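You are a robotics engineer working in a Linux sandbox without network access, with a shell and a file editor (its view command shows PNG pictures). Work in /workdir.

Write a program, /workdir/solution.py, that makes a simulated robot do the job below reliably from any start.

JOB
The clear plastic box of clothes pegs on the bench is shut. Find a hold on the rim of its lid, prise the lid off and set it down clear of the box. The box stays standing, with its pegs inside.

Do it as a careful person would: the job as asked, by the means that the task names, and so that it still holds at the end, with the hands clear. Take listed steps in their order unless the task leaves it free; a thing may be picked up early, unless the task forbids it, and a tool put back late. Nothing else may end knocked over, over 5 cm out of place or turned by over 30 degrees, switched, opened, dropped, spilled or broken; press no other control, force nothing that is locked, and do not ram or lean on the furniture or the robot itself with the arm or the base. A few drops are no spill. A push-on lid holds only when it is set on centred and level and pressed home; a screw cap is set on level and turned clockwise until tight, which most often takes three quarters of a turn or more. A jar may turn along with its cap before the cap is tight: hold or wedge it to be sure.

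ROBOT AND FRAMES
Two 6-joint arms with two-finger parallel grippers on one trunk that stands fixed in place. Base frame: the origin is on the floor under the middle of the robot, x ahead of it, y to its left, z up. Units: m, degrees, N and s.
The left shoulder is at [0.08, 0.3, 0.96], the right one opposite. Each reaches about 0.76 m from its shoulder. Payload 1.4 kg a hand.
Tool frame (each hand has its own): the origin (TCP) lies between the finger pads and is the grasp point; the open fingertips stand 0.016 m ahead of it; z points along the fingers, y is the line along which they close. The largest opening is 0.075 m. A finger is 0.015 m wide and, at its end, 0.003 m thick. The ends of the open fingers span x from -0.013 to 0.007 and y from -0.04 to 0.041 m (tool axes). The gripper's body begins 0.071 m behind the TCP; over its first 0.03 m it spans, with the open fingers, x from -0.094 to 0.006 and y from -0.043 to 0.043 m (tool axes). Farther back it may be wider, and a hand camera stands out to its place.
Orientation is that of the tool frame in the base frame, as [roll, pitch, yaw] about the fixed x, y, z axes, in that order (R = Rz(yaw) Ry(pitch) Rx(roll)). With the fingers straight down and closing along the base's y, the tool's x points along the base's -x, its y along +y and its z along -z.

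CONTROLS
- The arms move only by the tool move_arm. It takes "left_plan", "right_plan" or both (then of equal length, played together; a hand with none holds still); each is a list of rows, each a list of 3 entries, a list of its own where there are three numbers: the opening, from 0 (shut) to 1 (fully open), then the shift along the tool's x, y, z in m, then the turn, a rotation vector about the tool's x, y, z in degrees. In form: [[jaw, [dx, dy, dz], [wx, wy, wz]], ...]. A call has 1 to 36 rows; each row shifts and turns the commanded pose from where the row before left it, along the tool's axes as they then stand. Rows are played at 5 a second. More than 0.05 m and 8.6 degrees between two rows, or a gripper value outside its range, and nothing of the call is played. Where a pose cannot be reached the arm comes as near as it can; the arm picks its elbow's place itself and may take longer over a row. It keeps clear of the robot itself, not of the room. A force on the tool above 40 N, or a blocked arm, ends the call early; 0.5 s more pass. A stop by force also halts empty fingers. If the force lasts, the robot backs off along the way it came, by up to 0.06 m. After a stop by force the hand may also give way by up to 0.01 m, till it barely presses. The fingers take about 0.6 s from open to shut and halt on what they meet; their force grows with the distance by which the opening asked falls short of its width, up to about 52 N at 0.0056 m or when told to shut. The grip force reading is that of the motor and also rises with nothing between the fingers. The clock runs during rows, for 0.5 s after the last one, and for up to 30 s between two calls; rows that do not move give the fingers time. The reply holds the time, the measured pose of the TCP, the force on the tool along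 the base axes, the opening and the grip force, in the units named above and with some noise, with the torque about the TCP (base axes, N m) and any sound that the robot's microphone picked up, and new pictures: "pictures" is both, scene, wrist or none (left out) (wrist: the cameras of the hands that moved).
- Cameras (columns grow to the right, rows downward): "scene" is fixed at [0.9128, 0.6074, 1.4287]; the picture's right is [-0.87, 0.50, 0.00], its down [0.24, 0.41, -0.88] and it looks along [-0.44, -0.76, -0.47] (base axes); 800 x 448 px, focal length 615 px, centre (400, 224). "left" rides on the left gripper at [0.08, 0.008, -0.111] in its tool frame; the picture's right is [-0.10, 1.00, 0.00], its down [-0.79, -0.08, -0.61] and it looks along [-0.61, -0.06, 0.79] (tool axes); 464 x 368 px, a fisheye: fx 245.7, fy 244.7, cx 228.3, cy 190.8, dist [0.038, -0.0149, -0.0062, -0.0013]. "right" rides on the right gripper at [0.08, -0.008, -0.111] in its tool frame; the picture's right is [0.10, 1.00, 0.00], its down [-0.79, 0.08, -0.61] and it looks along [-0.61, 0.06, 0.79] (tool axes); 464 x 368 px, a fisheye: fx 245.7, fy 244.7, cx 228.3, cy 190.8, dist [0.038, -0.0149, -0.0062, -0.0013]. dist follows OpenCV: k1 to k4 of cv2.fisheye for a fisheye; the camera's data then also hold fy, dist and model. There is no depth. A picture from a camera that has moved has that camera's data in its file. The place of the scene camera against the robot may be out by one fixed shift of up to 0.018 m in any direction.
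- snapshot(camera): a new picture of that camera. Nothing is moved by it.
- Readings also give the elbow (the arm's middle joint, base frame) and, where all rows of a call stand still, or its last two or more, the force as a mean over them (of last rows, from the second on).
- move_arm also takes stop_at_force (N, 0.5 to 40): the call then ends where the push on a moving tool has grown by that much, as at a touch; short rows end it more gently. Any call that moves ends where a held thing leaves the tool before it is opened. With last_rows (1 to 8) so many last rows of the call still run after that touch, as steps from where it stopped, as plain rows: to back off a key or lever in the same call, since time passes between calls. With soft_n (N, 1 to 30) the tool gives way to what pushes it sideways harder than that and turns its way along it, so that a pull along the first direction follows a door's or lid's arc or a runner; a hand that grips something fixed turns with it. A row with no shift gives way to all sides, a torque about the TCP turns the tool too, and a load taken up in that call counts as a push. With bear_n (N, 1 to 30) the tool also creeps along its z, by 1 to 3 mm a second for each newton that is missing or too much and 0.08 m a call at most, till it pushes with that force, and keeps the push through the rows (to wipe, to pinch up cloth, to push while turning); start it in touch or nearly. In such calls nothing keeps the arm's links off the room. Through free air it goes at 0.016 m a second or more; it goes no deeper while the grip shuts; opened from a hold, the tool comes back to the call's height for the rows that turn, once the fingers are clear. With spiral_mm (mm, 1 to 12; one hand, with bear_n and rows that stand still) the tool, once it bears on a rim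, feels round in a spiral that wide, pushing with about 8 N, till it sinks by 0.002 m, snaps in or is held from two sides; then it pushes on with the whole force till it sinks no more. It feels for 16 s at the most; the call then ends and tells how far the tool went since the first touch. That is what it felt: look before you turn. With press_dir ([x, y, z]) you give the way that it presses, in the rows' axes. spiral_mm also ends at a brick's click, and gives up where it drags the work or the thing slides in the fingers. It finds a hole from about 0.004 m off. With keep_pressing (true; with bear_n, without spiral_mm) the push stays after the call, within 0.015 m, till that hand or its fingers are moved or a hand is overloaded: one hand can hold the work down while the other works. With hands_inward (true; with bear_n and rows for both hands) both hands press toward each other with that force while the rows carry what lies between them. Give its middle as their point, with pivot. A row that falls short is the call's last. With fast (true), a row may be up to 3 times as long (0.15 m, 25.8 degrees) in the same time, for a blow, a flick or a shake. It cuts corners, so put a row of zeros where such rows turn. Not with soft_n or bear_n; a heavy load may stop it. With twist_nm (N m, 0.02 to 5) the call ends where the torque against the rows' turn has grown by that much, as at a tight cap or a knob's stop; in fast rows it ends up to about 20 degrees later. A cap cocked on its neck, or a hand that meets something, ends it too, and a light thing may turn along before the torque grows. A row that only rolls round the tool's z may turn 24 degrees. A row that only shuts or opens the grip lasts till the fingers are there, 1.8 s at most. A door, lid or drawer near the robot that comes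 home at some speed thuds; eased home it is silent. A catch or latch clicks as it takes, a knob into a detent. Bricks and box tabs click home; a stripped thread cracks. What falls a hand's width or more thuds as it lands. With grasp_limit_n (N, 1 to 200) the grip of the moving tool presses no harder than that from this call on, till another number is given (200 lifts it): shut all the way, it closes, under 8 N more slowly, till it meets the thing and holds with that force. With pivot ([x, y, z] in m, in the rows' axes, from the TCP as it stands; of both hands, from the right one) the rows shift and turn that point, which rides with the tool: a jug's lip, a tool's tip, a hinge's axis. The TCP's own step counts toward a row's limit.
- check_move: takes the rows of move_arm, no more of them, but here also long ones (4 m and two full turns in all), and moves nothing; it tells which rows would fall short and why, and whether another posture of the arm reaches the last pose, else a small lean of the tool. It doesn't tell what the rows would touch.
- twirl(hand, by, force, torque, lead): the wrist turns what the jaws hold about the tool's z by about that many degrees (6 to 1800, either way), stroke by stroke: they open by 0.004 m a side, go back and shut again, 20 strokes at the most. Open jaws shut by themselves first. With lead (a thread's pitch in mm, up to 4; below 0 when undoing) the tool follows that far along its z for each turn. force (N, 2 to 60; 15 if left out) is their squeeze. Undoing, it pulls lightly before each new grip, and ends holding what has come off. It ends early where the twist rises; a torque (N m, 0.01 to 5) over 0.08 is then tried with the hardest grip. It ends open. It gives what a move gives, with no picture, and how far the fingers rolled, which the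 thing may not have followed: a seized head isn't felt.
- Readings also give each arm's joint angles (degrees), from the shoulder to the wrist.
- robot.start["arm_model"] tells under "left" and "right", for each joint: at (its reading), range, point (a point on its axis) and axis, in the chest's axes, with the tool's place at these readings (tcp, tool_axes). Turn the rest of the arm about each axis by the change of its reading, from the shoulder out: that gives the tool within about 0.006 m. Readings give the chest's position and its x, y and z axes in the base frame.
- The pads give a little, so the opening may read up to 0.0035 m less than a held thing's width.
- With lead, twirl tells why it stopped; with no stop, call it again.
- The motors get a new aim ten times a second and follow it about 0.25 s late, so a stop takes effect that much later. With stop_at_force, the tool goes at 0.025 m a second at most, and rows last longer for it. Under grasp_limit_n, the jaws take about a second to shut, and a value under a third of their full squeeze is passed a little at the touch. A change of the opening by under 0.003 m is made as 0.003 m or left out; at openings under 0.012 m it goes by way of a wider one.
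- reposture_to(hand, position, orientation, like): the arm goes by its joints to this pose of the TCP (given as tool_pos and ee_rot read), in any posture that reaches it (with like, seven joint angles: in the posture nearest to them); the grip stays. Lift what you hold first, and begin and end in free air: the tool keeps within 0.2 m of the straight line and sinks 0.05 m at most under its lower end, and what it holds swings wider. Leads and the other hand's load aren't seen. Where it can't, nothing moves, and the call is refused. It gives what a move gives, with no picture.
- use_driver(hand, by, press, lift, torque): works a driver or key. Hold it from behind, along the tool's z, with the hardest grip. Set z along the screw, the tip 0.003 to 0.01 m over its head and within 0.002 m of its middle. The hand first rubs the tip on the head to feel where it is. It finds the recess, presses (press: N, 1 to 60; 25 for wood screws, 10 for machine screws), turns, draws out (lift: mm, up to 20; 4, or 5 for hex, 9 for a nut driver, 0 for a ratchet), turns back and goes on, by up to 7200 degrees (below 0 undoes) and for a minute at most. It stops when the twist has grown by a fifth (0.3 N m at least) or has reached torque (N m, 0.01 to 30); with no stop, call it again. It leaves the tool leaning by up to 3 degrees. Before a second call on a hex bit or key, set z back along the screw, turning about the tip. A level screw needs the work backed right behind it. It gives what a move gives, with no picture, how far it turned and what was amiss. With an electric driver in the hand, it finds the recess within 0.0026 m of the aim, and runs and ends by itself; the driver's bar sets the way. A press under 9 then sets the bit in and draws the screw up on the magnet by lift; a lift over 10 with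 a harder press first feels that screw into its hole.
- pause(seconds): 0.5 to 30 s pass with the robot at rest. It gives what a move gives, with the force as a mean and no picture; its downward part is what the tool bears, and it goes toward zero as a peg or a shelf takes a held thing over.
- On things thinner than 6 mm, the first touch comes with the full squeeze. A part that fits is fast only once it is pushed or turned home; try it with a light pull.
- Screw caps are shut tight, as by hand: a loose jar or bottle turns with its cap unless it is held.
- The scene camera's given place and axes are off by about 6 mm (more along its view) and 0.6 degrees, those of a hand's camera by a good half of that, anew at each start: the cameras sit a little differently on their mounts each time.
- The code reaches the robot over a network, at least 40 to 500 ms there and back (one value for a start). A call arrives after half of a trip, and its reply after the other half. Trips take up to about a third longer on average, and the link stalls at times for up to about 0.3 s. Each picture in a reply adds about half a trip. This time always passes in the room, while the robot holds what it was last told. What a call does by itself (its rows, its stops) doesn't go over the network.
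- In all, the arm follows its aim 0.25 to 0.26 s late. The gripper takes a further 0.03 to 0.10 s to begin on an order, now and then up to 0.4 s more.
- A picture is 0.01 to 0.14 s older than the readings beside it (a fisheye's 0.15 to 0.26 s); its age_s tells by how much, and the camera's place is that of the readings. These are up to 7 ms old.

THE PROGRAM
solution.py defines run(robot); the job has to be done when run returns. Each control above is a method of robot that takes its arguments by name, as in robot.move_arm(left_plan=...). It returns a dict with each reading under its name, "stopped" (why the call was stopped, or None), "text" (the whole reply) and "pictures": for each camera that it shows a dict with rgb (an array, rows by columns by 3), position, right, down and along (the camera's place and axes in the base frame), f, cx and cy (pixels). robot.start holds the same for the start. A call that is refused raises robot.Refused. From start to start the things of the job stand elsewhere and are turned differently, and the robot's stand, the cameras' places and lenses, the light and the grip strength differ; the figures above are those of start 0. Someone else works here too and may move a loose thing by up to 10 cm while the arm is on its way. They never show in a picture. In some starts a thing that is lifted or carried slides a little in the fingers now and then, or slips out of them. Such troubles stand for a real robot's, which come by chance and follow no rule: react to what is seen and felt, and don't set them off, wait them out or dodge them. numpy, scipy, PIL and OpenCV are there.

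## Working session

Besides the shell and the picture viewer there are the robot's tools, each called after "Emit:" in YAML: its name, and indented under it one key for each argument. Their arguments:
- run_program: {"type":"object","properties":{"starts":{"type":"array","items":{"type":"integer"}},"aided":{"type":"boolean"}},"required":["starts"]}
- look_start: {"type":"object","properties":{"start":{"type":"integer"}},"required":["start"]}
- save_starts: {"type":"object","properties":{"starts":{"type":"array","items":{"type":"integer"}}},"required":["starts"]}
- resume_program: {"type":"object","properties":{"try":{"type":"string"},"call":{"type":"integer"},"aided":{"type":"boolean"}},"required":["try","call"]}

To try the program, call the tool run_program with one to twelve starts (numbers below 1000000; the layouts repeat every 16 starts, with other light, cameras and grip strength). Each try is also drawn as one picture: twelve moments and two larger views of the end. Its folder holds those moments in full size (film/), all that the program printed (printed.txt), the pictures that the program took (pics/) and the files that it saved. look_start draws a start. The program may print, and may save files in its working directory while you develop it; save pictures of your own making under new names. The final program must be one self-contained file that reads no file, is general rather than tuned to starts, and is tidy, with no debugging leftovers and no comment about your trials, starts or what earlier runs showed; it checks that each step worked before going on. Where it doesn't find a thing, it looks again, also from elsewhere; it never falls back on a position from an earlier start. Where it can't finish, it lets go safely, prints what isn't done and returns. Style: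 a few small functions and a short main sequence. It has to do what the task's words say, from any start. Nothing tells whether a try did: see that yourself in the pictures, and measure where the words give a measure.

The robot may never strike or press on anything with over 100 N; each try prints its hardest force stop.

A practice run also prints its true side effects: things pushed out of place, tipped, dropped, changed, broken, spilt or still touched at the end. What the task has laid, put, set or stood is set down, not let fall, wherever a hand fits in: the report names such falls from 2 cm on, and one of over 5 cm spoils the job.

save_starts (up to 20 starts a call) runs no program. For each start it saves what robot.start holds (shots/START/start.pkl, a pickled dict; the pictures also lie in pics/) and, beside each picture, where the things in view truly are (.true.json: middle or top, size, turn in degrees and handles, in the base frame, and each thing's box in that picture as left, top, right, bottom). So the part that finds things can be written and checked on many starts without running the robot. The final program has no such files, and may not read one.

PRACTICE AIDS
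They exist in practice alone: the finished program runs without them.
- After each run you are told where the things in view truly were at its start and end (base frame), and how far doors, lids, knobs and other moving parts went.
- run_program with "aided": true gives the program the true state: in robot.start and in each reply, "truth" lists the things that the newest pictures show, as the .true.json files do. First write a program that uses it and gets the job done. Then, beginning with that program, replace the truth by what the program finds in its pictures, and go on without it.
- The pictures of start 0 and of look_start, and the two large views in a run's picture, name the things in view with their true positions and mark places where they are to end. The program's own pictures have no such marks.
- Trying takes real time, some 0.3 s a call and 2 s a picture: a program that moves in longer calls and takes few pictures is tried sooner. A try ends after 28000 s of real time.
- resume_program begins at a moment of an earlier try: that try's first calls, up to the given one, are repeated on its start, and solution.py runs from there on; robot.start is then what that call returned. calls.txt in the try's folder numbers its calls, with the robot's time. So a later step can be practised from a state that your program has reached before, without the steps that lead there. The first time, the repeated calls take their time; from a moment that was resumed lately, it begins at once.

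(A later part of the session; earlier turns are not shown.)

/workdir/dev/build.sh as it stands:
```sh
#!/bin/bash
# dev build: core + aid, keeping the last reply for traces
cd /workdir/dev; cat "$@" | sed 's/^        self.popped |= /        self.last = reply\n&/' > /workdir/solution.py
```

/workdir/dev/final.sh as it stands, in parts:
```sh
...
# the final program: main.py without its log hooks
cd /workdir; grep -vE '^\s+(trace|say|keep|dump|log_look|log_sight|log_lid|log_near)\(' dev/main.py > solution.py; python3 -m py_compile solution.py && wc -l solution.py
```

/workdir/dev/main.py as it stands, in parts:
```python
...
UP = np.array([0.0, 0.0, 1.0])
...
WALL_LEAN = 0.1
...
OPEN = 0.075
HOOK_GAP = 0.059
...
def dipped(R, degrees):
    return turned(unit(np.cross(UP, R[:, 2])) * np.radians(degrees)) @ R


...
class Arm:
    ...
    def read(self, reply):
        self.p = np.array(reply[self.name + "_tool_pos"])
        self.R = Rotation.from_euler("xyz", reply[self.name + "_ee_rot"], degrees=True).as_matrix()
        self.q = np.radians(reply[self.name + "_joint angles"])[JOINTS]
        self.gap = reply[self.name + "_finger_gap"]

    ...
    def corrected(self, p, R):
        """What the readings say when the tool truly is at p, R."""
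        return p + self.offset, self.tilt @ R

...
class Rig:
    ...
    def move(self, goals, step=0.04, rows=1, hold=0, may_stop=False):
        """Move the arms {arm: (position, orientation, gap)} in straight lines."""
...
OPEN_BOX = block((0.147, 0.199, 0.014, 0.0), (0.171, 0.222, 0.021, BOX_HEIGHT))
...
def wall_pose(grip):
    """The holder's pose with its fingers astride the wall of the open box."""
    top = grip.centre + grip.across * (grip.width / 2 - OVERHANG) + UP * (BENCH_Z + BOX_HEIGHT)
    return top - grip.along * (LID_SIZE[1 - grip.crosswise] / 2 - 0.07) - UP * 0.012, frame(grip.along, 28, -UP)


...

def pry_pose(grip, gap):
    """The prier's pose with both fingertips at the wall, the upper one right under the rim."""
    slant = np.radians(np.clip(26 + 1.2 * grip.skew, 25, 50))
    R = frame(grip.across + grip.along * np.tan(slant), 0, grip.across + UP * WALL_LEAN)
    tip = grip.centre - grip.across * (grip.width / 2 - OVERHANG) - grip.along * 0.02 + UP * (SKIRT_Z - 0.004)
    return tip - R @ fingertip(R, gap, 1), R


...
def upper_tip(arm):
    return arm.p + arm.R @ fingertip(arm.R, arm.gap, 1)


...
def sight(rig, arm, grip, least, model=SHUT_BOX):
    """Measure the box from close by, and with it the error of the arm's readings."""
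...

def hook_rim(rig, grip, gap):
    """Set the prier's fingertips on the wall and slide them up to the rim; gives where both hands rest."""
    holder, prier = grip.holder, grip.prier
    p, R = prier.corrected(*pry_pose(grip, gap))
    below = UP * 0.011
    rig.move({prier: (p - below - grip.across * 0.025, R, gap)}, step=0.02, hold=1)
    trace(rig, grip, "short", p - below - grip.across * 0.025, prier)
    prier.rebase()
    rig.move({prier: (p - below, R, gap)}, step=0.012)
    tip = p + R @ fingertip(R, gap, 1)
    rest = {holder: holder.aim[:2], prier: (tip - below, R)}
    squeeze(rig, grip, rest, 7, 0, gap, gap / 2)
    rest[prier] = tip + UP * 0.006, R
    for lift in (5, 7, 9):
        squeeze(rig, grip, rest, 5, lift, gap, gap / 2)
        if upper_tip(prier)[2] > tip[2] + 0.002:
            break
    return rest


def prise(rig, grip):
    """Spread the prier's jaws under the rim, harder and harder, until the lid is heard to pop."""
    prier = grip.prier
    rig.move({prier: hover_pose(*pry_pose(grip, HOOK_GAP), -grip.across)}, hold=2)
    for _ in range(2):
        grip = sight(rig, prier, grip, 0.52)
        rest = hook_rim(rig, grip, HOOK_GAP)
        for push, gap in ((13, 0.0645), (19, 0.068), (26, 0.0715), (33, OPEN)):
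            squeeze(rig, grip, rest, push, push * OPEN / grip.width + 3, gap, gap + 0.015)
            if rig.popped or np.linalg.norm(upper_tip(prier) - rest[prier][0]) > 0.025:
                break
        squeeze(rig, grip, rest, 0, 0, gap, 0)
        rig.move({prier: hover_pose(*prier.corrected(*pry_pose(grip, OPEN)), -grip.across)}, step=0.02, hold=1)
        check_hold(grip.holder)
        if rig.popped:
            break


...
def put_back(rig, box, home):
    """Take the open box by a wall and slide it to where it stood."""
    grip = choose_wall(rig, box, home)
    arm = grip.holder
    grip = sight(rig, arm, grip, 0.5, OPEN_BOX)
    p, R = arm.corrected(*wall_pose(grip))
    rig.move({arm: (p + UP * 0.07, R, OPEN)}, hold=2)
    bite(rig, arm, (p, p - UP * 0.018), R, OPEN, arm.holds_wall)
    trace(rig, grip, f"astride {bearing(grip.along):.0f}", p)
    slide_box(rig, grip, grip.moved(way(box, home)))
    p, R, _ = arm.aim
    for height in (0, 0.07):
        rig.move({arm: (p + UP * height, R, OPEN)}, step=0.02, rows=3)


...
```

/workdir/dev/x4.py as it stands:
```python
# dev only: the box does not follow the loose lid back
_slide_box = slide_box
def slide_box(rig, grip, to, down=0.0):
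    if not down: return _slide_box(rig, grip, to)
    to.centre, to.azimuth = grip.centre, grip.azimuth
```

```bash
cd /workdir && for d in runs/03[0-9]_* runs/04[02]_*; do f=$d/say.txt; [ -f $f ] || continue; echo "${d#runs/0} $(grep -E '^N(7|5|13|19|26|33) ' $f | awk '{sub("z","",$6); if($1=="N7"){printf "| %s ",$6} else if($1=="N5"){printf "%s ",$6} else {printf "%s:%s,%s%s ",$1,$6,$10,(index($0,"POP")?"*":"")}}')"; done | sed 's/_start/ /' | cut -c1-150
```

```text
30 10009 | 939 942 953 N13:955,63.2/0 N19:961,68.3/1* 
30 1008 | 938 943 949 952 N13:953,62.9/0 N19:957,68.1/2* 
30 2001 | 938 945 954 N13:956,63.8/0 N19:960,68.0/2* 
30 3010 | 936 948 950 952 N13:954,63.6/0 N19:956,65.5/0 N26:957,72.2/4* 
30 4003 | 941 944 952 N13:954,63.3/0 N19:958,68.4/2* 
30 5012 | 936 944 951 N13:955,65.1/0* 
30 6005 | 938 946 952 N13:957,64.9/0* 
30 7014 | 936 945 948 949 N13:954,65.2/1* 
30 8012 | 941 948 956 N13:959,63.3/0 N19:962,68.8/2* 
30 9016 | 936 949 967 N13:979,65.1/0 N19:988,68.0/1 N26:1027,70.5/0 N33:1122,73.7/0 | 938 950 952 N13:955,64.5/2* 
31 0 | 940 945 950 951 N13:955,65.0/1* 
31 13 | 939 946 951 N13:954,63.4/0 N19:958,68.6/1* 
31 15 | 942 949 955 N13:959,63.0/0 N19:962,68.3/2* 
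31 17 | 937 950 952 N13:956,65.1/2* 
31 2 | 938 945 950 950 N13:955,64.2/1* 
31 22 | 941 944 950 953 N13:957,65.0/0* 
31 4 | 938 948 952 N13:953,63.6/0 N19:956,67.9/1* 
31 9 | 940 942 947 955 N13:959,64.7/0* 
32 101 | 936 942 949 951 N13:956,65.2/1* 
32 102 | 940 945 949 953 N13:954,63.7/0 N19:956,66.2/0 N26:961,72.0/4* 
32 103 | 938 942 949 956 N13:960,65.0/1* 
32 107 | 938 945 953 N13:954,64.2/0 N19:955,66.6/0 N26:960,72.0/2* 
32 110 | 935 940 945 952 N13:956,64.6/3 N19:958,67.0/0 N26:962,71.4/1* 
32 122 | 938 944 947 954 N13:958,64.8/0* 
32 8012 | 940 947 955 N13:959,64.4/2* 
32 9016 | 936 943 951 N13:956,65.1/2* 
33 13 | 938 946 953 N13:954,63.6/0 N19:958,68.9/2* 
33 17 | 936 947 951 N13:953,64.0/0 N19:956,68.5/3* 
33 2 | 937 942 946 947 N13:952,65.1/1* 
33 22 | 942 945 951 953 N13:955,63.7/0 N19:959,67.8/2* 
33 4 | 937 947 952 N13:953,63.5/0 N19:956,67.8/2* 
33 9 | 939 943 950 955 N13:959,64.7/0* 
34 15 | 942 948 953 N13:958,64.4/0 N19:962,68.5/2* 
34 17 | 936 946 951 N13:954,64.2/0 N19:957,68.5/2* 
34 19 | 943 947 952 N13:957,64.4/2 N19:960,68.6/1* 
34 2 | 938 948 950 951 N13:956,65.1/1* 
34 24 | 939 947 954 N13:956,64.0/0 N19:959,68.1/1* 
34 27 | 937 946 952 N13:955,63.0/0 N19:956,66.3/0 N26:960,71.7/3* 
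35 20000 | 936 946 950 951 N13:951,62.4/0 N19:956,68.6/2* 
35 20001 | 937 944 951 N13:954,63.6/0 N19:958,68.6/2* 
35 20002 | 937 941 947 949 N13:952,65.2/1* 
35 20003 | 937 947 953 N13:955,62.9/0 N19:960,68.4/2* 
35 20004 | 940 947 952 N13:955,63.1/0 N19:959,68.5/2* 
35 20005 | 937 941 950 954 N13:957,64.4/2* 
35 20006 | 941 944 947 954 N13:955,63.5/0 N19:959,68.6/1* 
35 20007 | 941 944 946 955 N13:958,62.9/0 N19:962,68.0/1* 
36 20008 | 939 945 952 N13:956,63.6/0 N19:960,68.7/2* 
36 20009 | 940 944 952 N13:955,63.2/0 N19:960,68.4/2* 
36 20010 | 939 946 954 N13:956,62.8/0 N19:961,68.4/2* 
36 20011 | 937 944 945 946 N13:950,65.0/0* 
36 20012 | 937 948 952 N13:956,65.1/1* 
36 20013 | 936 945 952 N13:956,65.1/1* 
36 20014 | 934 943 952 N13:955,64.4/0 N19:958,68.6/2* 
36 20015 | 940 948 953 N13:956,63.0/0 N19:960,68.4/1* 
37 20000 | 936 946 950 951 N13:954,64.4/2* 
37 20009 | 939 942 950 954 N13:958,65.0/1* 
37 21 | 933 945 950 951 N13:955,64.8/1* 
37 9 | 940 943 948 955 N13:959,64.7/1* 
38 20000 | 939 945 951 952 N13:955,64.4/1* 
38 21 | 935 946 951 952 N13:957,65.1/1* 
38 23 | 942 944 947 952 N13:958,65.0/3 N19:960,65.7/0 N26:966,72.2/2* 
38 30 | 934 944 952 N13:955,63.4/0 N19:956,66.9/0 N26:960,71.4/3* 
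38 9 | 941 944 950 955 N13:958,64.2/0* 
39 20009 | 939 944 953 N13:957,64.7/1* 
39 23 | 942 945 945 952 N13:959,65.0/2 N19:960,65.4/0 N26:966,71.8/2* 
39 30 | 935 944 950 955 N13:955,63.0/0 N19:958,68.2/2* 
39 9 | 940 942 949 955 N13:959,65.0/0* 
40 15 | 942 949 952 N13:958,64.4/1 N19:961,68.5/1* 
40 2 | 937 947 951 952 N13:953,62.5/0 N19:958,68.9/2* 
40 27 | 938 945 950 955 N13:956,63.8/0 N19:957,66.0/0 N26:961,72.5/3* 
40 6 | 942 946 950 953 N13:955,63.6/0 N19:956,66.1/0 N26:960,71.8/4* 
40 8 | 942 946 953 N13:958,63.3/0 N19:960,67.2/0 N26:968,71.4/1* 
42 41010 | 936 949 950 954 N13:966,65.3/3 N19:969,68.9/2 N26:970,73.2/7 N33:964,72.0/1 | 938 946 948 949 N13:951,63.6/0 | 935 941 947 948 N13:953,64.8
```

```bash
cd /workdir && sed -n 1,32p runs/042_start41010/calls.txt | xargs -d'\n' printf '%s; '; cat > solution.py <<'E'
def run(robot):
    for c in ("scene", "left", "right"):
        r = robot.snapshot(camera=c)
        tr = r.get("truth"); tr = tr["things"] if isinstance(tr, dict) else tr or []
        print(c, [(t["name"], t["centre"], t["yaw"], t["tilt"]) for t in tr if t["name"].startswith("storage")])
    s = robot.start
    print(s["left_tool_pos"], s["left_ee_rot"], s["left_finger_gap"], s["left_joint angles"])
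E
```

```text
1 2.0 s move_arm; 2 2.0 s snapshot; 3 2.1 s snapshot; 4 2.2 s snapshot; 5 11.5 s move_arm; 6 11.6 s snapshot; 7 13.6 s move_arm; 8 15.2 s move_arm; 9 16.9 s move_arm; 10 17.0 s snapshot; 11 18.4 s move_arm; 12 19.1 s move_arm; 13 19.2 s snapshot; 14 22.8 s move_arm; 15 22.8 s snapshot; 16 24.8 s move_arm; 17 26.0 s move_arm; 18 27.8 s move_arm; 19 29.6 s move_arm; 20 30.9 s move_arm; 21 32.3 s move_arm; 22 34.0 s move_arm; 23 35.6 s move_arm; 24 37.4 s move_arm; 25 39.3 s move_arm; 26 40.6 s move_arm; 27 42.4 s move_arm; 28 42.4 s snapshot; 29 44.2 s move_arm; 30 45.2 s move_arm; 31 47.0 s move_arm; 32 48.8 s move_arm; 
```

Emit:
resume_program:
  try: "042_start41010"
  call: 23
  aided: true

```text
start 41010: the program ran to its end; ended at 36 s after 3 calls; force stops 0; side effects: peg box is still touched; peg box/cap is still touched; picture: runs/043_start41010/film.png
truly, at the start (base frame, m): storage box middle [0.59, 0.149, 0.897], turned 104.0 degrees; clothes peg middle [0.537, 0.188, 0.844], turned -171.0 degrees; peg jaw middle [0.533, 0.181, 0.844], turned to -0.0 degrees (shut 0.0, open 14.0); clothes peg middle [0.536, 0.163, 0.844], turned -169.0 degrees; peg jaw middle [0.533, 0.157, 0.844], turned to -0.0 degrees (shut 0.0, open 14.0); clothes peg middle [0.545, 0.14, 0.844], turned -167.0 degrees; peg jaw middle [0.542, 0.134, 0.844], turned to -0.0 degrees (shut 0.0, open 14.0); clothes peg middle [0.554, 0.118, 0.844], turned -165.0 degrees; clothes peg middle [0.623, 0.209, 0.844], turned -169.0 degrees; peg jaw middle [0.619, 0.203, 0.844], turned to -0.0 degrees (shut 0.0, open 14.0); peg jaw middle [0.551, 0.111, 0.844], turned to -0.0 degrees (shut 0.0, open 14.0); storage box lid middle [0.59, 0.149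, 0.96], turned 104.0 degrees; clothes peg middle [0.553, 0.093, 0.844], turned -163.0 degrees; clothes peg middle [0.632, 0.186, 0.844], turned -167.0 degrees; peg jaw middle [0.628, 0.18, 0.844], turned to -0.0 degrees (shut 0.0, open 14.0); peg jaw middle [0.551, 0.086, 0.844], turned to -0.0 degrees (shut 0.0, open 14.0)
truly, at the end (base frame, m): storage box middle [0.588, 0.152, 0.901], turned 104.0 degrees; clothes peg middle [0.533, 0.194, 0.852], turned -171.0 degrees; peg jaw middle [0.53, 0.188, 0.851], turned to -0.0 degrees (shut 0.0, open 14.0); storage box lid middle [0.589, 0.149, 0.964], turned 104.0 degrees; clothes peg middle [0.533, 0.169, 0.85], turned -169.0 degrees; peg jaw middle [0.53, 0.163, 0.85], turned to -0.0 degrees (shut 0.0, open 14.0); clothes peg middle [0.62, 0.216, 0.852], turned -168.0 degrees; peg jaw middle [0.616, 0.21, 0.851], turned to -0.0 degrees (shut 0.0, open 14.0); clothes peg middle [0.542, 0.147, 0.849], turned -167.0 degrees; peg jaw middle [0.539, 0.14, 0.848], turned to -0.0 degrees (shut 0.0, open 14.0); peg jaw middle [0.643, 0.116, 0.845], turned to -0.0 degrees (shut 0.0, open 14.0); peg jaw middle [0.548, 0.092, 0.845], turned to -0.0 degrees (shut 0.0, open 14.0); clothes peg middle [0.647, 0.123, 0.846], turned -169.0 degrees; clothes peg middle [0.551, 0.099, 0.846], turned -163.0 degrees; clothes peg middle [0.629, 0.193, 0.85], turned -166.0 degrees; peg jaw middle [0.625, 0.187, 0.85], turned to -0.0 degrees (shut 0.0, open 14.0)
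truly, parts that move: peg jaw turns from 0 (shut) to 14 (open) degrees: -0 at the start, -0 to -0 on the way, -0 at the end; peg jaw turns from 0 (shut) to 14 (open) degrees: -0 at the start, -0 to -0 on the way, -0 at the end; peg jaw turns from 0 (shut) to 14 (open) degrees: -0 at the start, -0 to -0 on the way, -0 at the end; peg jaw turns from 0 (shut) to 14 (open) degrees: -0 at the start, -0 to -0 on the way, -0 at the end; peg jaw turns from 0 (shut) to 14 (open) degrees: -0 at the start, -0 to -0 on the way, -0 at the end; peg jaw turns from 0 (shut) to 14 (open) degrees: -0 at the start, -0 to -0 on the way, -0 at the end; peg jaw turns from 0 (shut) to 14 (open) degrees: -0 at the start, -0 to -0 on the way, -0 at the end; peg jaw turns from 0 (shut) to 14 (open) degrees: -0 at the start, -0 to -0 on the way, -0 at the end
scene [('storage box', [0.588, 0.152, 0.901], 104.0, 4), ('storage box lid', [0.589, 0.149, 0.964], 104.0, 4)]
left [('storage box', [0.588, 0.152, 0.901], 104.0, 4), ('storage box lid', [0.589, 0.149, 0.964], 104.0, 4)]
right [('storage box', [0.588, 0.152, 0.901], 104.0, 4), ('storage box lid', [0.589, 0.149, 0.964], 104.0, 4)]
[0.5272, 0.242, 0.9387] [-87.7, -14.8, -138.1] 0.0689 [-13.5, 46.7, 0.0, 120.8, -82.0, 29.0, 108.8]
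```

```bash
cd /workdir && ls runs/043_start41010/pics | tail -8; python3 - <<'E'
import cv2,glob,numpy as np
P=sorted(glob.glob('runs/043_start41010/pics/*.png'))
s=cv2.imread([p for p in P if 'scene' in p][-1]); l=cv2.imread([p for p in P if 'left' in p][-1]); r=cv2.imread([p for p in P if 'right' in p][-1])
b=lambda i:np.clip(i*1.5,0,255).astype('uint8')
s=cv2.resize(b(s[230:448,120:420]),None,fx=2.6,fy=2.6,interpolation=cv2.INTER_CUBIC)
l=cv2.resize(b(l),None,fx=s.shape[0]/l.shape[0],fy=s.shape[0]/l.shape[0],interpolation=cv2.INTER_CUBIC)
cv2.imwrite('/tmp/m.png',np.hstack([s,l[:s.shape[0]]]))
E
```

```text
030_scene.json
030_scene.png
031_left.json
031_left.png
032_right.json
032_right.png
```

View /tmp/m.png

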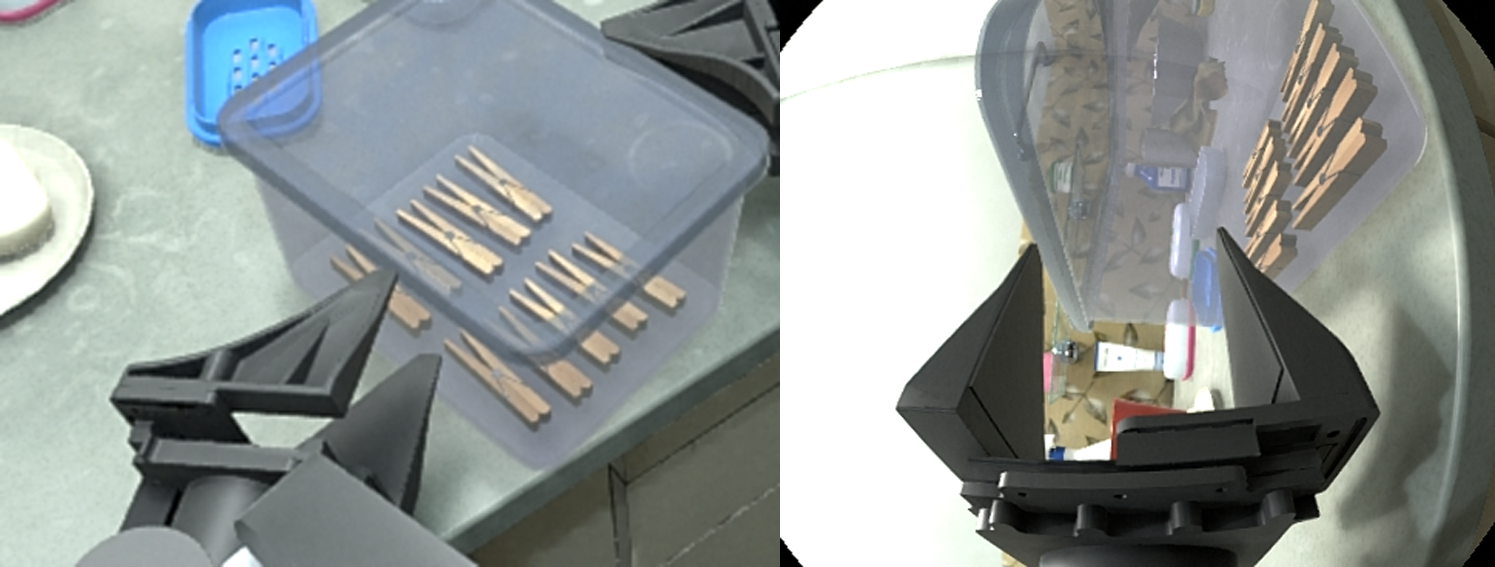

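```bash
cd /workdir && python3 - <<'E'
s=open('dev/main.py').read()
def rep(a,b):
    global s
    assert s.count(a)==1,(s.count(a),a)
    s=s.replace(a,b)
rep('''def pry_pose(grip, gap):
    """The prier's pose with both fingertips at the wall, the upper one right under the rim."""''',
'''def pry_pose(grip, gap, lean=WALL_LEAN):
    """The prier's pose with its fingertips at the wall, the upper one right under the rim; less lean sets that one in first."""''')
rep("grip.across + UP * WALL_LEAN)","grip.across + UP * lean)")
rep("def hook_rim(rig, grip, gap):","def hook_rim(rig, grip, gap, lean):")
rep("    p, R = prier.corrected(*pry_pose(grip, gap))","    p, R = prier.corrected(*pry_pose(grip, gap, lean))")
rep('''    for _ in range(2):
        grip = sight(rig, prier, grip, 0.52)
        rest = hook_rim(rig, grip, HOOK_GAP)''','''    for lean in (WALL_LEAN, WALL_LEAN - 0.06):
        grip = sight(rig, prier, grip, 0.52)
        rest = hook_rim(rig, grip, HOOK_GAP, lean)''')
rep('''            if rig.popped or np.linalg.norm(upper_tip(prier) - rest[prier][0]) > 0.025:
''','''            slip = upper_tip(prier) - rest[prier][0]
            if rig.popped or slip[2] > 0.009 or np.linalg.norm(slip) > 0.025:
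''')
rep('''until the lid is heard to pop."""''','''until the lid is heard to pop or the fingertip slips."""''')
rep('''    grip = sight(rig, arm, grip, 0.5, OPEN_BOX)
''','''    p, R = wall_pose(grip)
    rig.move({arm: (p - grip.along * 0.08 + UP * 0.09, dipped(R, 30), OPEN)}, hold=2)
    grip = sight(rig, arm, grip, 0.5, OPEN_BOX)
''')
open('dev/main.py','w').write(s)
E
cat > dev/x5.py <<'E'
# dev only: the first pry leans out so far that the upper tip misses, or (ODD) the first pry already leans in
_hook = hook_rim
def hook_rim(rig, grip, gap, lean):
    return _hook(rig, grip, gap, lean + BIAS)
E
dev/build.sh main.py aid.py && python3 -m py_compile solution.py
```

```text
(no output)
```

Emit:
run_program:
  starts: [41010]
  aided: true

```text
start 41010: the program ran to its end; ended at 83 s after 55 calls; force stops 0; side effects: none; picture: runs/044_start41010/film.png
truly, at the start (base frame, m): storage box middle [0.59, 0.149, 0.897], turned 104.0 degrees; clothes peg middle [0.537, 0.188, 0.844], turned -171.0 degrees; peg jaw middle [0.533, 0.181, 0.844], turned to -0.0 degrees (shut 0.0, open 14.0); clothes peg middle [0.536, 0.163, 0.844], turned -169.0 degrees; peg jaw middle [0.533, 0.157, 0.844], turned to -0.0 degrees (shut 0.0, open 14.0); clothes peg middle [0.545, 0.14, 0.844], turned -167.0 degrees; peg jaw middle [0.542, 0.134, 0.844], turned to -0.0 degrees (shut 0.0, open 14.0); clothes peg middle [0.554, 0.118, 0.844], turned -165.0 degrees; clothes peg middle [0.623, 0.209, 0.844], turned -169.0 degrees; peg jaw middle [0.619, 0.203, 0.844], turned to -0.0 degrees (shut 0.0, open 14.0); peg jaw middle [0.551, 0.111, 0.844], turned to -0.0 degrees (shut 0.0, open 14.0); storage box lid middle [0.59, 0.149, 0.96], turned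 104.0 degrees; clothes peg middle [0.553, 0.093, 0.844], turned -163.0 degrees; clothes peg middle [0.632, 0.186, 0.844], turned -167.0 degrees; peg jaw middle [0.628, 0.18, 0.844], turned to -0.0 degrees (shut 0.0, open 14.0); peg jaw middle [0.551, 0.086, 0.844], turned to -0.0 degrees (shut 0.0, open 14.0)
truly, at the end (base frame, m): storage box middle [0.586, 0.151, 0.897], turned 107.0 degrees; clothes peg middle [0.529, 0.188, 0.844], turned -169.0 degrees; peg jaw middle [0.526, 0.181, 0.844], turned to -0.0 degrees (shut 0.0, open 14.0); clothes peg middle [0.531, 0.162, 0.844], turned -167.0 degrees; peg jaw middle [0.527, 0.155, 0.844], turned to -0.0 degrees (shut 0.0, open 14.0); clothes peg middle [0.541, 0.139, 0.844], turned -163.0 degrees; peg jaw middle [0.538, 0.133, 0.844], turned to -0.0 degrees (shut 0.0, open 14.0); clothes peg middle [0.615, 0.213, 0.844], turned -166.0 degrees; peg jaw middle [0.612, 0.207, 0.844], turned to -0.0 degrees (shut 0.0, open 14.0); clothes peg middle [0.551, 0.115, 0.844], turned -162.0 degrees; clothes peg middle [0.625, 0.191, 0.844], turned -164.0 degrees; peg jaw middle [0.549, 0.109, 0.844], turned to -0.0 degrees (shut 0.0, open 14.0); peg jaw middle [0.622, 0.184, 0.844], turned to -0.0 degrees (shut 0.0, open 14.0); clothes peg middle [0.626, 0.166, 0.844], turned -161.0 degrees; clothes peg middle [0.553, 0.09, 0.844], turned -158.0 degrees; peg jaw middle [0.624, 0.159, 0.844], turned to -0.0 degrees (shut 0.0, open 14.0)
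truly, parts that move: peg jaw turns from 0 (shut) to 14 (open) degrees: -0 at the start, -0 to -0 on the way, -0 at the end; peg jaw turns from 0 (shut) to 14 (open) degrees: -0 at the start, -0 to -0 on the way, -0 at the end; peg jaw turns from 0 (shut) to 14 (open) degrees: -0 at the start, -0 to -0 on the way, -0 at the end; peg jaw turns from 0 (shut) to 14 (open) degrees: -0 at the start, -0 to -0 on the way, -0 at the end; peg jaw turns from 0 (shut) to 14 (open) degrees: -0 at the start, -0 to -0 on the way, -0 at the end; peg jaw turns from 0 (shut) to 14 (open) degrees: -0 at the start, -0 to -0 on the way, -0 at the end; peg jaw turns from 0 (shut) to 14 (open) degrees: -0 at the start, -0 to -0 on the way, -0 at the end; peg jaw turns from 0 (shut) to 14 (open) degrees: -0 at the start, -0 to -0 on the way, -0 at the end
Done: the lid lies on the bench, clear of the box.
```

```bash
cd /workdir && cut -c1-150 runs/044_start41010/say.txt | sed -n 5,22p
# margin test: the leaned-in pose used from the first attempt on, together with the put-back path
dev/build.sh main.py aid.py x4.py x5.py && echo "BIAS = -0.06" >> solution.py && python3 -m py_compile solution.py
```

```text
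slid -1 [0. 0.] w0.184 right gap 12.7 box [584, 160, 897] 105 t0 lid [584, 160, 960] 105 t0 
sight left s0.69 e[-2. -1.] -0.7 tilt[-4.7  4.3] dz12
short gap 12.7 off [-5. -2. -2.]  
N7 U0 g59 n-87 t-20 z939 lean 5.7 gap 59.0/0 F 7,0,-1 B 5,-1  
N5 U5 g59 n-87 t-18 z948 lean 5.5 gap 58.8/0 F 5,-0,8 B 3,3  
N5 U7 g59 n-87 t-17 z949 lean 5.5 gap 58.8/0 F 5,-1,10 B 5,5  
N5 U9 g59 n-87 t-17 z954 lean 5.5 gap 59.0/0 F 5,-1,10 B 6,8  
N13 U8 g64 n-85 t-20 z963 lean 5.7 gap 65.5/3 F 12,-0,8 B 12,7  
N19 U11 g68 n-84 t-21 z965 lean 5.5 gap 68.9/2 F 19,-1,12 B 17,9  
N0 U0 g68 n-87 t-18 z960 lean 5.8 gap 68.4/0 F 3,3,-4 B 0,1  
sight left s0.65 e[-1.  1.] -2.1 tilt[-3.7  4.7] dz23
short gap 12.7 off [-1.  1. 10.]  
N7 U0 g59 n-86 t-22 z936 lean 2.4 gap 59.0/0 F 7,3,-2 B 6,1  
N5 U5 g59 n-87 t-19 z945 lean 2.3 gap 58.8/0 F 5,-3,11 B 5,6  
N5 U7 g59 n-87 t-19 z946 lean 2.3 gap 58.8/0 F 4,-1,10 B 6,8  
N5 U9 g59 n-88 t-18 z948 lean 2.4 gap 58.8/0 F 4,0,11 B 6,7  
N13 U8 g64 n-86 t-19 z950 lean 2.2 gap 63.1/0 F 12,-3,10 B 13,8  
N19 U11 g68 n-84 t-22 z954 lean 2.6 gap 68.6/3 F 18,-1,11 B 18,10 POP  heard: pop
```

Emit:
run_program:
  starts: [23,30,20009,27]
  aided: true

```text
start 23: the program ran to its end; ended at 178 s after 108 calls; force stops 0; side effects: none; picture: runs/045_start23/film.png
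truly, at the start (base frame, m): storage box middle [0.665, -0.1, 0.897], turned -93.0 degrees; clothes peg middle [0.616, -0.148, 0.844], turned -6.0 degrees; peg jaw middle [0.621, -0.143, 0.844], turned to -0.0 degrees (shut 0.0, open 14.0); clothes peg middle [0.614, -0.123, 0.844], turned -4.0 degrees; peg jaw middle [0.619, -0.118, 0.844], turned to -0.0 degrees (shut 0.0, open 14.0); clothes peg middle [0.622, -0.1, 0.844], turned -1.0 degrees; peg jaw middle [0.627, -0.094, 0.844], turned to -0.0 degrees (shut 0.0, open 14.0); clothes peg middle [0.62, -0.075, 0.844], turned 1.0 degrees; peg jaw middle [0.625, -0.07, 0.844], turned to -0.0 degrees (shut 0.0, open 14.0); clothes peg middle [0.618, -0.051, 0.844], turned -6.0 degrees; peg jaw middle [0.624, -0.046, 0.844], turned to -0.0 degrees (shut 0.0, open 14.0); storage box lid middle [0.665, -0.1, 0.96], turned -93.0 degrees; clothes peg middle [0.705, -0.152, 0.844], turned -8.0 degrees; peg jaw middle [0.71, -0.148, 0.844], turned to -0.0 degrees (shut 0.0, open 14.0); clothes peg middle [0.712, -0.129, 0.844], turned -6.0 degrees; peg jaw middle [0.717, -0.124, 0.844], turned to -0.0 degrees (shut 0.0, open 14.0)
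truly, at the end (base frame, m): storage box middle [0.664, -0.102, 0.897], turned -92.0 degrees; storage box lid middle [0.654, 0.258, 0.842], turned 1.0 degrees; clothes peg middle [0.615, -0.157, 0.844], turned -3.0 degrees; peg jaw middle [0.62, -0.152, 0.844], turned to -0.0 degrees (shut 0.0, open 14.0); clothes peg middle [0.611, -0.129, 0.844], turned 0.0 degrees; peg jaw middle [0.616, -0.124, 0.844], turned to -0.0 degrees (shut 0.0, open 14.0); clothes peg middle [0.618, -0.104, 0.844], turned 2.0 degrees; peg jaw middle [0.623, -0.099, 0.844], turned to -0.0 degrees (shut 0.0, open 14.0)
truly, parts that move: peg jaw turns from 0 (shut) to 14 (open) degrees: -0 at the start, -0 to -0 on the way, -0 at the end; peg jaw turns from 0 (shut) to 14 (open) degrees: -0 at the start, -0 to -0 on the way, -0 at the end; peg jaw turns from 0 (shut) to 14 (open) degrees: -0 at the start, -0 to -0 on the way, -0 at the end; peg jaw turns from 0 (shut) to 14 (open) degrees: -0 at the start, -0 to -0 on the way, -0 at the end; peg jaw turns from 0 (shut) to 14 (open) degrees: -0 at the start, -0 to -0 on the way, -0 at the end; peg jaw turns from 0 (shut) to 14 (open) degrees: -0 at the start, -0 to -0 on the way, -0 at the end; peg jaw turns from 0 (shut) to 14 (open) degrees: -0 at the start, -0 to -0 on the way, -0 at the end; peg jaw turns from 0 (shut) to 14 (open) degrees: -0 at the start, -0 to -0 on the way, -0 at the end
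Letting go: the lid is still fast on the box.
Done: the lid lies on the bench, clear of the box.

start 30: the program ran to its end; ended at 91 s after 58 calls; force stops 0; side effects: none; picture: runs/045_start30/film.png
truly, at the start (base frame, m): storage box middle [0.605, -0.108, 0.897], turned -38.0 degrees; clothes peg middle [0.538, -0.119, 0.844], turned 49.0 degrees; peg jaw middle [0.537, -0.112, 0.844], turned to -0.0 degrees (shut 0.0, open 14.0); peg jaw middle [0.557, -0.124, 0.844], turned to -0.0 degrees (shut 0.0, open 14.0); clothes peg middle [0.559, -0.131, 0.844], turned 56.0 degrees; peg jaw middle [0.594, -0.156, 0.844], turned to -0.0 degrees (shut 0.0, open 14.0); peg jaw middle [0.578, -0.136, 0.844], turned to -0.0 degrees (shut 0.0, open 14.0); clothes peg middle [0.58, -0.143, 0.844], turned 54.0 degrees; clothes peg middle [0.595, -0.163, 0.844], turned 52.0 degrees; peg jaw middle [0.615, -0.168, 0.844], turned to -0.0 degrees (shut 0.0, open 14.0); clothes peg middle [0.616, -0.175, 0.844], turned 50.0 degrees; storage box lid middle [0.605, -0.108, 0.96], turned -38.0 degrees; peg jaw middle [0.612, -0.054, 0.844], turned to -0.0 degrees (shut 0.0, open 14.0); clothes peg middle [0.614, -0.061, 0.844], turned 53.0 degrees; clothes peg middle [0.599, -0.041, 0.844], turned 55.0 degrees; peg jaw middle [0.633, -0.066, 0.844], turned to -0.0 degrees (shut 0.0, open 14.0)
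truly, at the end (base frame, m): storage box middle [0.593, -0.102, 0.897], turned -44.0 degrees; storage box lid middle [0.608, -0.398, 0.842], turned -92.0 degrees; clothes peg middle [0.53, -0.114, 0.844], turned 46.0 degrees; clothes peg middle [0.55, -0.13, 0.844], turned 54.0 degrees; peg jaw middle [0.548, -0.123, 0.844], turned to -0.0 degrees (shut 0.0, open 14.0); peg jaw middle [0.583, -0.154, 0.844], turned to -0.0 degrees (shut 0.0, open 14.0); clothes peg middle [0.584, -0.161, 0.844], turned 48.0 degrees; peg jaw middle [0.529, -0.107, 0.844], turned to -0.0 degrees (shut 0.0, open 14.0); peg jaw middle [0.569, -0.136, 0.844], turned to -0.0 degrees (shut 0.0, open 14.0); clothes peg middle [0.57, -0.142, 0.844], turned 53.0 degrees; peg jaw middle [0.605, -0.167, 0.844], turned to -0.0 degrees (shut 0.0, open 14.0); clothes peg middle [0.606, -0.174, 0.844], turned 49.0 degrees; peg jaw middle [0.608, -0.053, 0.844], turned to -0.0 degrees (shut 0.0, open 14.0); clothes peg middle [0.629, -0.073, 0.844], turned 49.0 degrees; peg jaw middle [0.628, -0.066, 0.844], turned to -0.0 degrees (shut 0.0, open 14.0); peg jaw middle [0.662, -0.1, 0.844], turned to -0.0 degrees (shut 0.0, open 14.0)
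truly, parts that move: peg jaw turns from 0 (shut) to 14 (open) degrees: -0 at the start, -0 to -0 on the way, -0 at the end; peg jaw turns from 0 (shut) to 14 (open) degrees: -0 at the start, -0 to -0 on the way, -0 at the end; peg jaw turns from 0 (shut) to 14 (open) degrees: -0 at the start, -0 to -0 on the way, -0 at the end; peg jaw turns from 0 (shut) to 14 (open) degrees: -0 at the start, -0 to -0 on the way, -0 at the end; peg jaw turns from 0 (shut) to 14 (open) degrees: -0 at the start, -0 to -0 on the way, -0 at the end; peg jaw turns from 0 (shut) to 14 (open) degrees: -0 at the start, -0 to -0 on the way, -0 at the end; peg jaw turns from 0 (shut) to 14 (open) degrees: -0 at the start, -0 to -0 on the way, -0 at the end; peg jaw turns from 0 (shut) to 14 (open) degrees: -0 at the start, -0 to -0 on the way, -0 at the end
Done: the lid lies on the bench, clear of the box.

start 20009: the program ran to its end; ended at 103 s after 59 calls; force stops 0; side effects: none; picture: runs/045_start20009/film.png
truly, at the start (base frame, m): storage box middle [0.583, 0.19, 0.897], turned -33.0 degrees; peg jaw middle [0.516, 0.181, 0.844], turned to -0.0 degrees (shut 0.0, open 14.0); clothes peg middle [0.517, 0.174, 0.844], turned 53.0 degrees; peg jaw middle [0.569, 0.263, 0.844], turned to -0.0 degrees (shut 0.0, open 14.0); clothes peg middle [0.572, 0.256, 0.844], turned 60.0 degrees; peg jaw middle [0.537, 0.17, 0.844], turned to -0.0 degrees (shut 0.0, open 14.0); clothes peg middle [0.539, 0.164, 0.844], turned 60.0 degrees; peg jaw middle [0.586, 0.245, 0.844], turned to -0.0 degrees (shut 0.0, open 14.0); clothes peg middle [0.588, 0.238, 0.844], turned 58.0 degrees; peg jaw middle [0.559, 0.16, 0.844], turned to -0.0 degrees (shut 0.0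, open 14.0); clothes peg middle [0.561, 0.153, 0.844], turned 58.0 degrees; peg jaw middle [0.608, 0.234, 0.844], turned to -0.0 degrees (shut 0.0, open 14.0); storage box lid middle [0.583, 0.19, 0.96], turned -33.0 degrees; clothes peg middle [0.61, 0.227, 0.844], turned 56.0 degrees; peg jaw middle [0.576, 0.142, 0.844], turned to -0.0 degrees (shut 0.0, open 14.0); clothes peg middle [0.578, 0.135, 0.844], turned 56.0 degrees
truly, at the end (base frame, m): storage box middle [0.582, 0.191, 0.897], turned -33.0 degrees; peg jaw middle [0.57, 0.264, 0.844], turned to -0.0 degrees (shut 0.0, open 14.0); peg jaw middle [0.516, 0.182, 0.844], turned to -0.0 degrees (shut 0.0, open 14.0); clothes peg middle [0.572, 0.258, 0.844], turned 60.0 degrees; clothes peg middle [0.518, 0.175, 0.844], turned 55.0 degrees; peg jaw middle [0.587, 0.246, 0.844], turned to -0.0 degrees (shut 0.0, open 14.0); peg jaw middle [0.538, 0.17, 0.844], turned to -0.0 degrees (shut 0.0, open 14.0); clothes peg middle [0.589, 0.239, 0.844], turned 58.0 degrees; clothes peg middle [0.54, 0.164, 0.844], turned 61.0 degrees; peg jaw middle [0.609, 0.235, 0.844], turned to -0.0 degrees (shut 0.0, open 14.0); peg jaw middle [0.56, 0.16, 0.844], turned to -0.0 degrees (shut 0.0, open 14.0); clothes peg middle [0.611, 0.228, 0.844], turned 56.0 degrees; clothes peg middle [0.562, 0.153, 0.844], turned 59.0 degrees; peg jaw middle [0.631, 0.224, 0.844], turned to -0.0 degrees (shut 0.0, open 14.0); peg jaw middle [0.577, 0.141, 0.844], turned to -0.0 degrees (shut 0.0, open 14.0); clothes peg middle [0.633, 0.217, 0.844], turned 54.0 degrees
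truly, parts that move: peg jaw turns from 0 (shut) to 14 (open) degrees: -0 at the start, -0 to -0 on the way, -0 at the end; peg jaw turns from 0 (shut) to 14 (open) degrees: -0 at the start, -0 to -0 on the way, -0 at the end; peg jaw turns from 0 (shut) to 14 (open) degrees: -0 at the start, -0 to -0 on the way, -0 at the end; peg jaw turns from 0 (shut) to 14 (open) degrees: -0 at the start, -0 to -0 on the way, -0 at the end; peg jaw turns from 0 (shut) to 14 (open) degrees: -0 at the start, -0 to -0 on the way, -0 at the end; peg jaw turns from 0 (shut) to 14 (open) degrees: -0 at the start, -0 to -0 on the way, -0 at the end; peg jaw turns from 0 (shut) to 14 (open) degrees: -0 at the start, -0 to -0 on the way, -0 at the end; peg jaw turns from 0 (shut) to 14 (open) degrees: -0 at the start, -0 to -0 on the way, -0 at the end
Done: the lid lies on the bench, clear of the box.

start 27: the program ran to its end; ended at 109 s after 57 calls; force stops 0; side effects: none; picture: runs/045_start27/film.png
truly, at the start (base frame, m): storage box middle [0.663, -0.084, 0.897], turned -87.0 degrees; clothes peg middle [0.619, -0.136, 0.844], turned 0.0 degrees; peg jaw middle [0.624, -0.131, 0.844], turned to -0.0 degrees (shut 0.0, open 14.0); clothes peg middle [0.615, -0.112, 0.844], turned 2.0 degrees; peg jaw middle [0.619, -0.107, 0.844], turned to -0.0 degrees (shut 0.0, open 14.0); clothes peg middle [0.62, -0.088, 0.844], turned 4.0 degrees; peg jaw middle [0.624, -0.082, 0.844], turned to -0.0 degrees (shut 0.0, open 14.0); clothes peg middle [0.616, -0.064, 0.844], turned 6.0 degrees; peg jaw middle [0.62, -0.058, 0.844], turned to -0.0 degrees (shut 0.0, open 14.0); clothes peg middle [0.612, -0.04, 0.844], turned -1.0 degrees; peg jaw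 middle [0.616, -0.035, 0.844], turned to -0.0 degrees (shut 0.0, open 14.0); storage box lid middle [0.663, -0.084, 0.96], turned -87.0 degrees; clothes peg middle [0.708, -0.132, 0.844], turned -2.0 degrees; peg jaw middle [0.713, -0.127, 0.844], turned to -0.0 degrees (shut 0.0, open 14.0); clothes peg middle [0.713, -0.108, 0.844], turned 0.0 degrees; peg jaw middle [0.717, -0.103, 0.844], turned to -0.0 degrees (shut 0.0, open 14.0)
truly, at the end (base frame, m): storage box middle [0.671, -0.075, 0.897], turned -91.0 degrees; storage box lid middle [0.669, 0.242, 0.842], turned -4.0 degrees; clothes peg middle [0.624, -0.128, 0.844], turned -3.0 degrees; peg jaw middle [0.629, -0.123, 0.844], turned to -0.0 degrees (shut 0.0, open 14.0); clothes peg middle [0.621, -0.103, 0.844], turned -1.0 degrees; peg jaw middle [0.626, -0.098, 0.844], turned to -0.0 degrees (shut 0.0, open 14.0); clothes peg middle [0.628, -0.078, 0.844], turned 1.0 degrees
truly, parts that move: peg jaw turns from 0 (shut) to 14 (open) degrees: -0 at the start, -0 to -0 on the way, -0 at the end; peg jaw turns from 0 (shut) to 14 (open) degrees: -0 at the start, -0 to -0 on the way, -0 at the end; peg jaw turns from 0 (shut) to 14 (open) degrees: -0 at the start, -0 to -0 on the way, -0 at the end; peg jaw turns from 0 (shut) to 14 (open) degrees: -0 at the start, -0 to -0 on the way, -0 at the end; peg jaw turns from 0 (shut) to 14 (open) degrees: -0 at the start, -0 to -0 on the way, -0 at the end; peg jaw turns from 0 (shut) to 14 (open) degrees: -0 at the start, -0 to -0 on the way, -0 at the end; peg jaw turns from 0 (shut) to 14 (open) degrees: -0 at the start, -0 to -0 on the way, -0 at the end; peg jaw turns from 0 (shut) to 14 (open) degrees: -0 at the start, -0 to -0 on the way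, -0 at the end
Done: the lid lies on the bench, clear of the box.
```

```bash
cd /workdir; cut -c1-140 runs/045_start23/say.txt | grep -vE '^(short|N5|N7|look)'; for s in 30 20009 27; do echo "== $s"; grep -E '^(N13|N19|N26|N33|sight|bite|home)' runs/045_start$s/say.txt | cut -c1-110; done
```

```text
sight left s0.84 e[ 1. -4.] -2.5 tilt[ 0.1 -0.1] dz-6
pinched gap 12.9 off [  1. -18.   8.] box [664, -120, 897] -95 t0 lid [664, -120, 960] -95 t0 
slid 0 [-36.   0.] w0.184 left gap 12.9 box [635, -99, 897] -95 t0 lid [634, -99, 960] -95 t0 
sight right s0.70 e[6. 7.] -1.0 tilt[-1.2 -0.4] dz-10
N13 U8 g64 n-82 t-20 z964 lean 3.1 gap 64.2/0 F 13,-1,7 B 13,7  
N19 U11 g68 n-80 t-21 z965 lean 3.2 gap 66.5/0 F 19,0,7 B 18,9  
N0 U0 g68 n-85 t-19 z958 lean 2.7 gap 68.0/0 F 2,7,-4 B 2,3  
sight right s0.69 e[7. 4.] -1.2 tilt[-1.8  0.3] dz-2
N13 U8 g64 n-81 t-20 z963 lean 0.7 gap 64.2/0 F 12,-3,7 B 13,6  
N19 U11 g68 n-79 t-21 z967 lean 1.2 gap 67.6/0 F 18,-0,8 B 18,9  
N0 U0 g68 n-86 t-20 z959 lean -0.8 gap 68.0/0 F 0,3,-1 B 2,1  
before left s0.00 e[ 7. -3.] -1.8 tilt[-1.2  0.1] dz-9
lifted gap 12.9 off [ -1.  -5. -52.] box [620, -100, 925] -95 t7 lid [627, -102, 988] -95 t7 
likeness 0.96
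FAILED the lid is still fast on the box
sight left s0.83 e[-6.  1.] -1.1 tilt[-0.7 -1.8] dz-9
pinched gap 12.9 off [  1. -19.  11.] box [627, -122, 901] -99 t2 lid [625, -122, 963] -99 t2 
slid 0 [0. 0.] w0.184 left gap 12.9 box [623, -115, 900] -100 t2 lid [621, -115, 963] -100 t2 
sight right s0.68 e[-1.  7.] -0.5 tilt[-1.4 -1.9] dz-11
N13 U8 g64 n-78 t-19 z960 lean 2.9 gap 64.2/1 F 13,2,6 B 12,9  
N19 U11 g68 n-75 t-19 z962 lean 3.1 gap 66.5/0 F 20,4,6 B 17,11  
N26 U14 g72 n-73 t-21 z967 lean 3.3 gap 71.4/2 F 26,-3,12 B 23,14 POP  heard: pop
N0 U0 g72 n-81 t-21 z957 lean 2.5 gap 71.4/0 F -0,4,-2 B 1,3 POP 
before left s0.00 e[5. 4.] -0.0 tilt[-0.9 -1.7] dz-3
lifted gap 12.9 off [  0.  -2. -29.] box [622, -105, 897] -100 t0 lid [623, -106, 1017] -99 t1 
likeness -0.08
low gap 12.9 off [-0. -2.  1.] box [622, -105, 897] -100 t0 lid [654, 261, 862] 0 t9 
lid [672. 247. 830.] yaw 179 t4 s0.62 clear 0.146
home [47.  6.  6.]
sight right s0.70 e[ -1. -11.] 0.7 tilt[0.2 0.4] dz-1
bite 2.7
astride -9 gap 2.7 off [0. 3. 4.] box [621, -115, 898] -99 t1 
slid 6 [47.  6.] w0.184 right gap 2.7 box [664, -101, 898] -92 t1 
lid [669. 246. 830.] yaw 179 t5 s0.56 clear 0.141
home [ 4. -3.  1.]
== 30
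sight right s0.84 e[-3. 10.] 1.2 tilt[-1.7 -3.1] dz13
sight left s0.64 e[-16. -10.] -1.1 tilt[ 1.1 -6.1] dz-3
N13 U7 g64 n-107 t-21 z958 lean 3.1 gap 64.0/0 F 13,2,6 B 12,7  
N19 U9 g68 n-103 t-21 z960 lean 3.3 gap 66.6/0 F 19,-6,8 B 17,9  
N26 U11 g72 n-98 t-23 z961 lean 4.0 gap 71.7/2 F 25,5,7 B 22,9 POP  heard: pop
home [ -9.   0. -22.]
sight left s0.74 e[ -2. -13.] -8.4 tilt[-1.6 -0.5] dz16
bite 2.6
home [15. -6.  5.]
== 20009
sight left s0.80 e[1. 5.] 0.9 tilt[-2.9 -0.4] dz-18
sight right s0.65 e[7. 5.] -2.6 tilt[1.5 1.5] dz-4
N13 U8 g64 n-85 t-21 z956 lean 2.6 gap 62.9/0 F 12,-8,10 B 13,8  
N19 U11 g68 n-83 t-22 z958 lean 2.8 gap 66.4/0 F 18,-1,11 B 18,9  
N26 U14 g72 n-80 t-24 z963 lean 3.2 gap 71.9/3 F 25,-0,13 B 23,12 POP  heard: pop
home [-1. 55. 38.]
sight left s0.79 e[-1.  7.] 2.5 tilt[-3.4  1.2] dz4
bite 2.6
home [ 7. -4. -5.]
== 27
sight left s0.84 e[22. -4.] 0.1 tilt[1.7 1. ] dz-7
sight right s0.70 e[-0.  2.] 1.3 tilt[-0.1 -2.4] dz-2
N13 U8 g64 n-79 t-21 z958 lean 2.8 gap 64.0/0 F 13,2,8 B 10,8  
N19 U11 g68 n-76 t-22 z959 lean 2.9 gap 66.5/0 F 19,-1,10 B 16,10  
N26 U14 g72 n-73 t-23 z964 lean 3.5 gap 72.0/2 F 24,2,11 B 24,12 POP  heard: pop
home [44. -7.  5.]
sight right s0.59 e[10. 12.] -2.5 tilt[-1.9 -1. ] dz8
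bite 2.5
home [ -7. -10.   3.]
```

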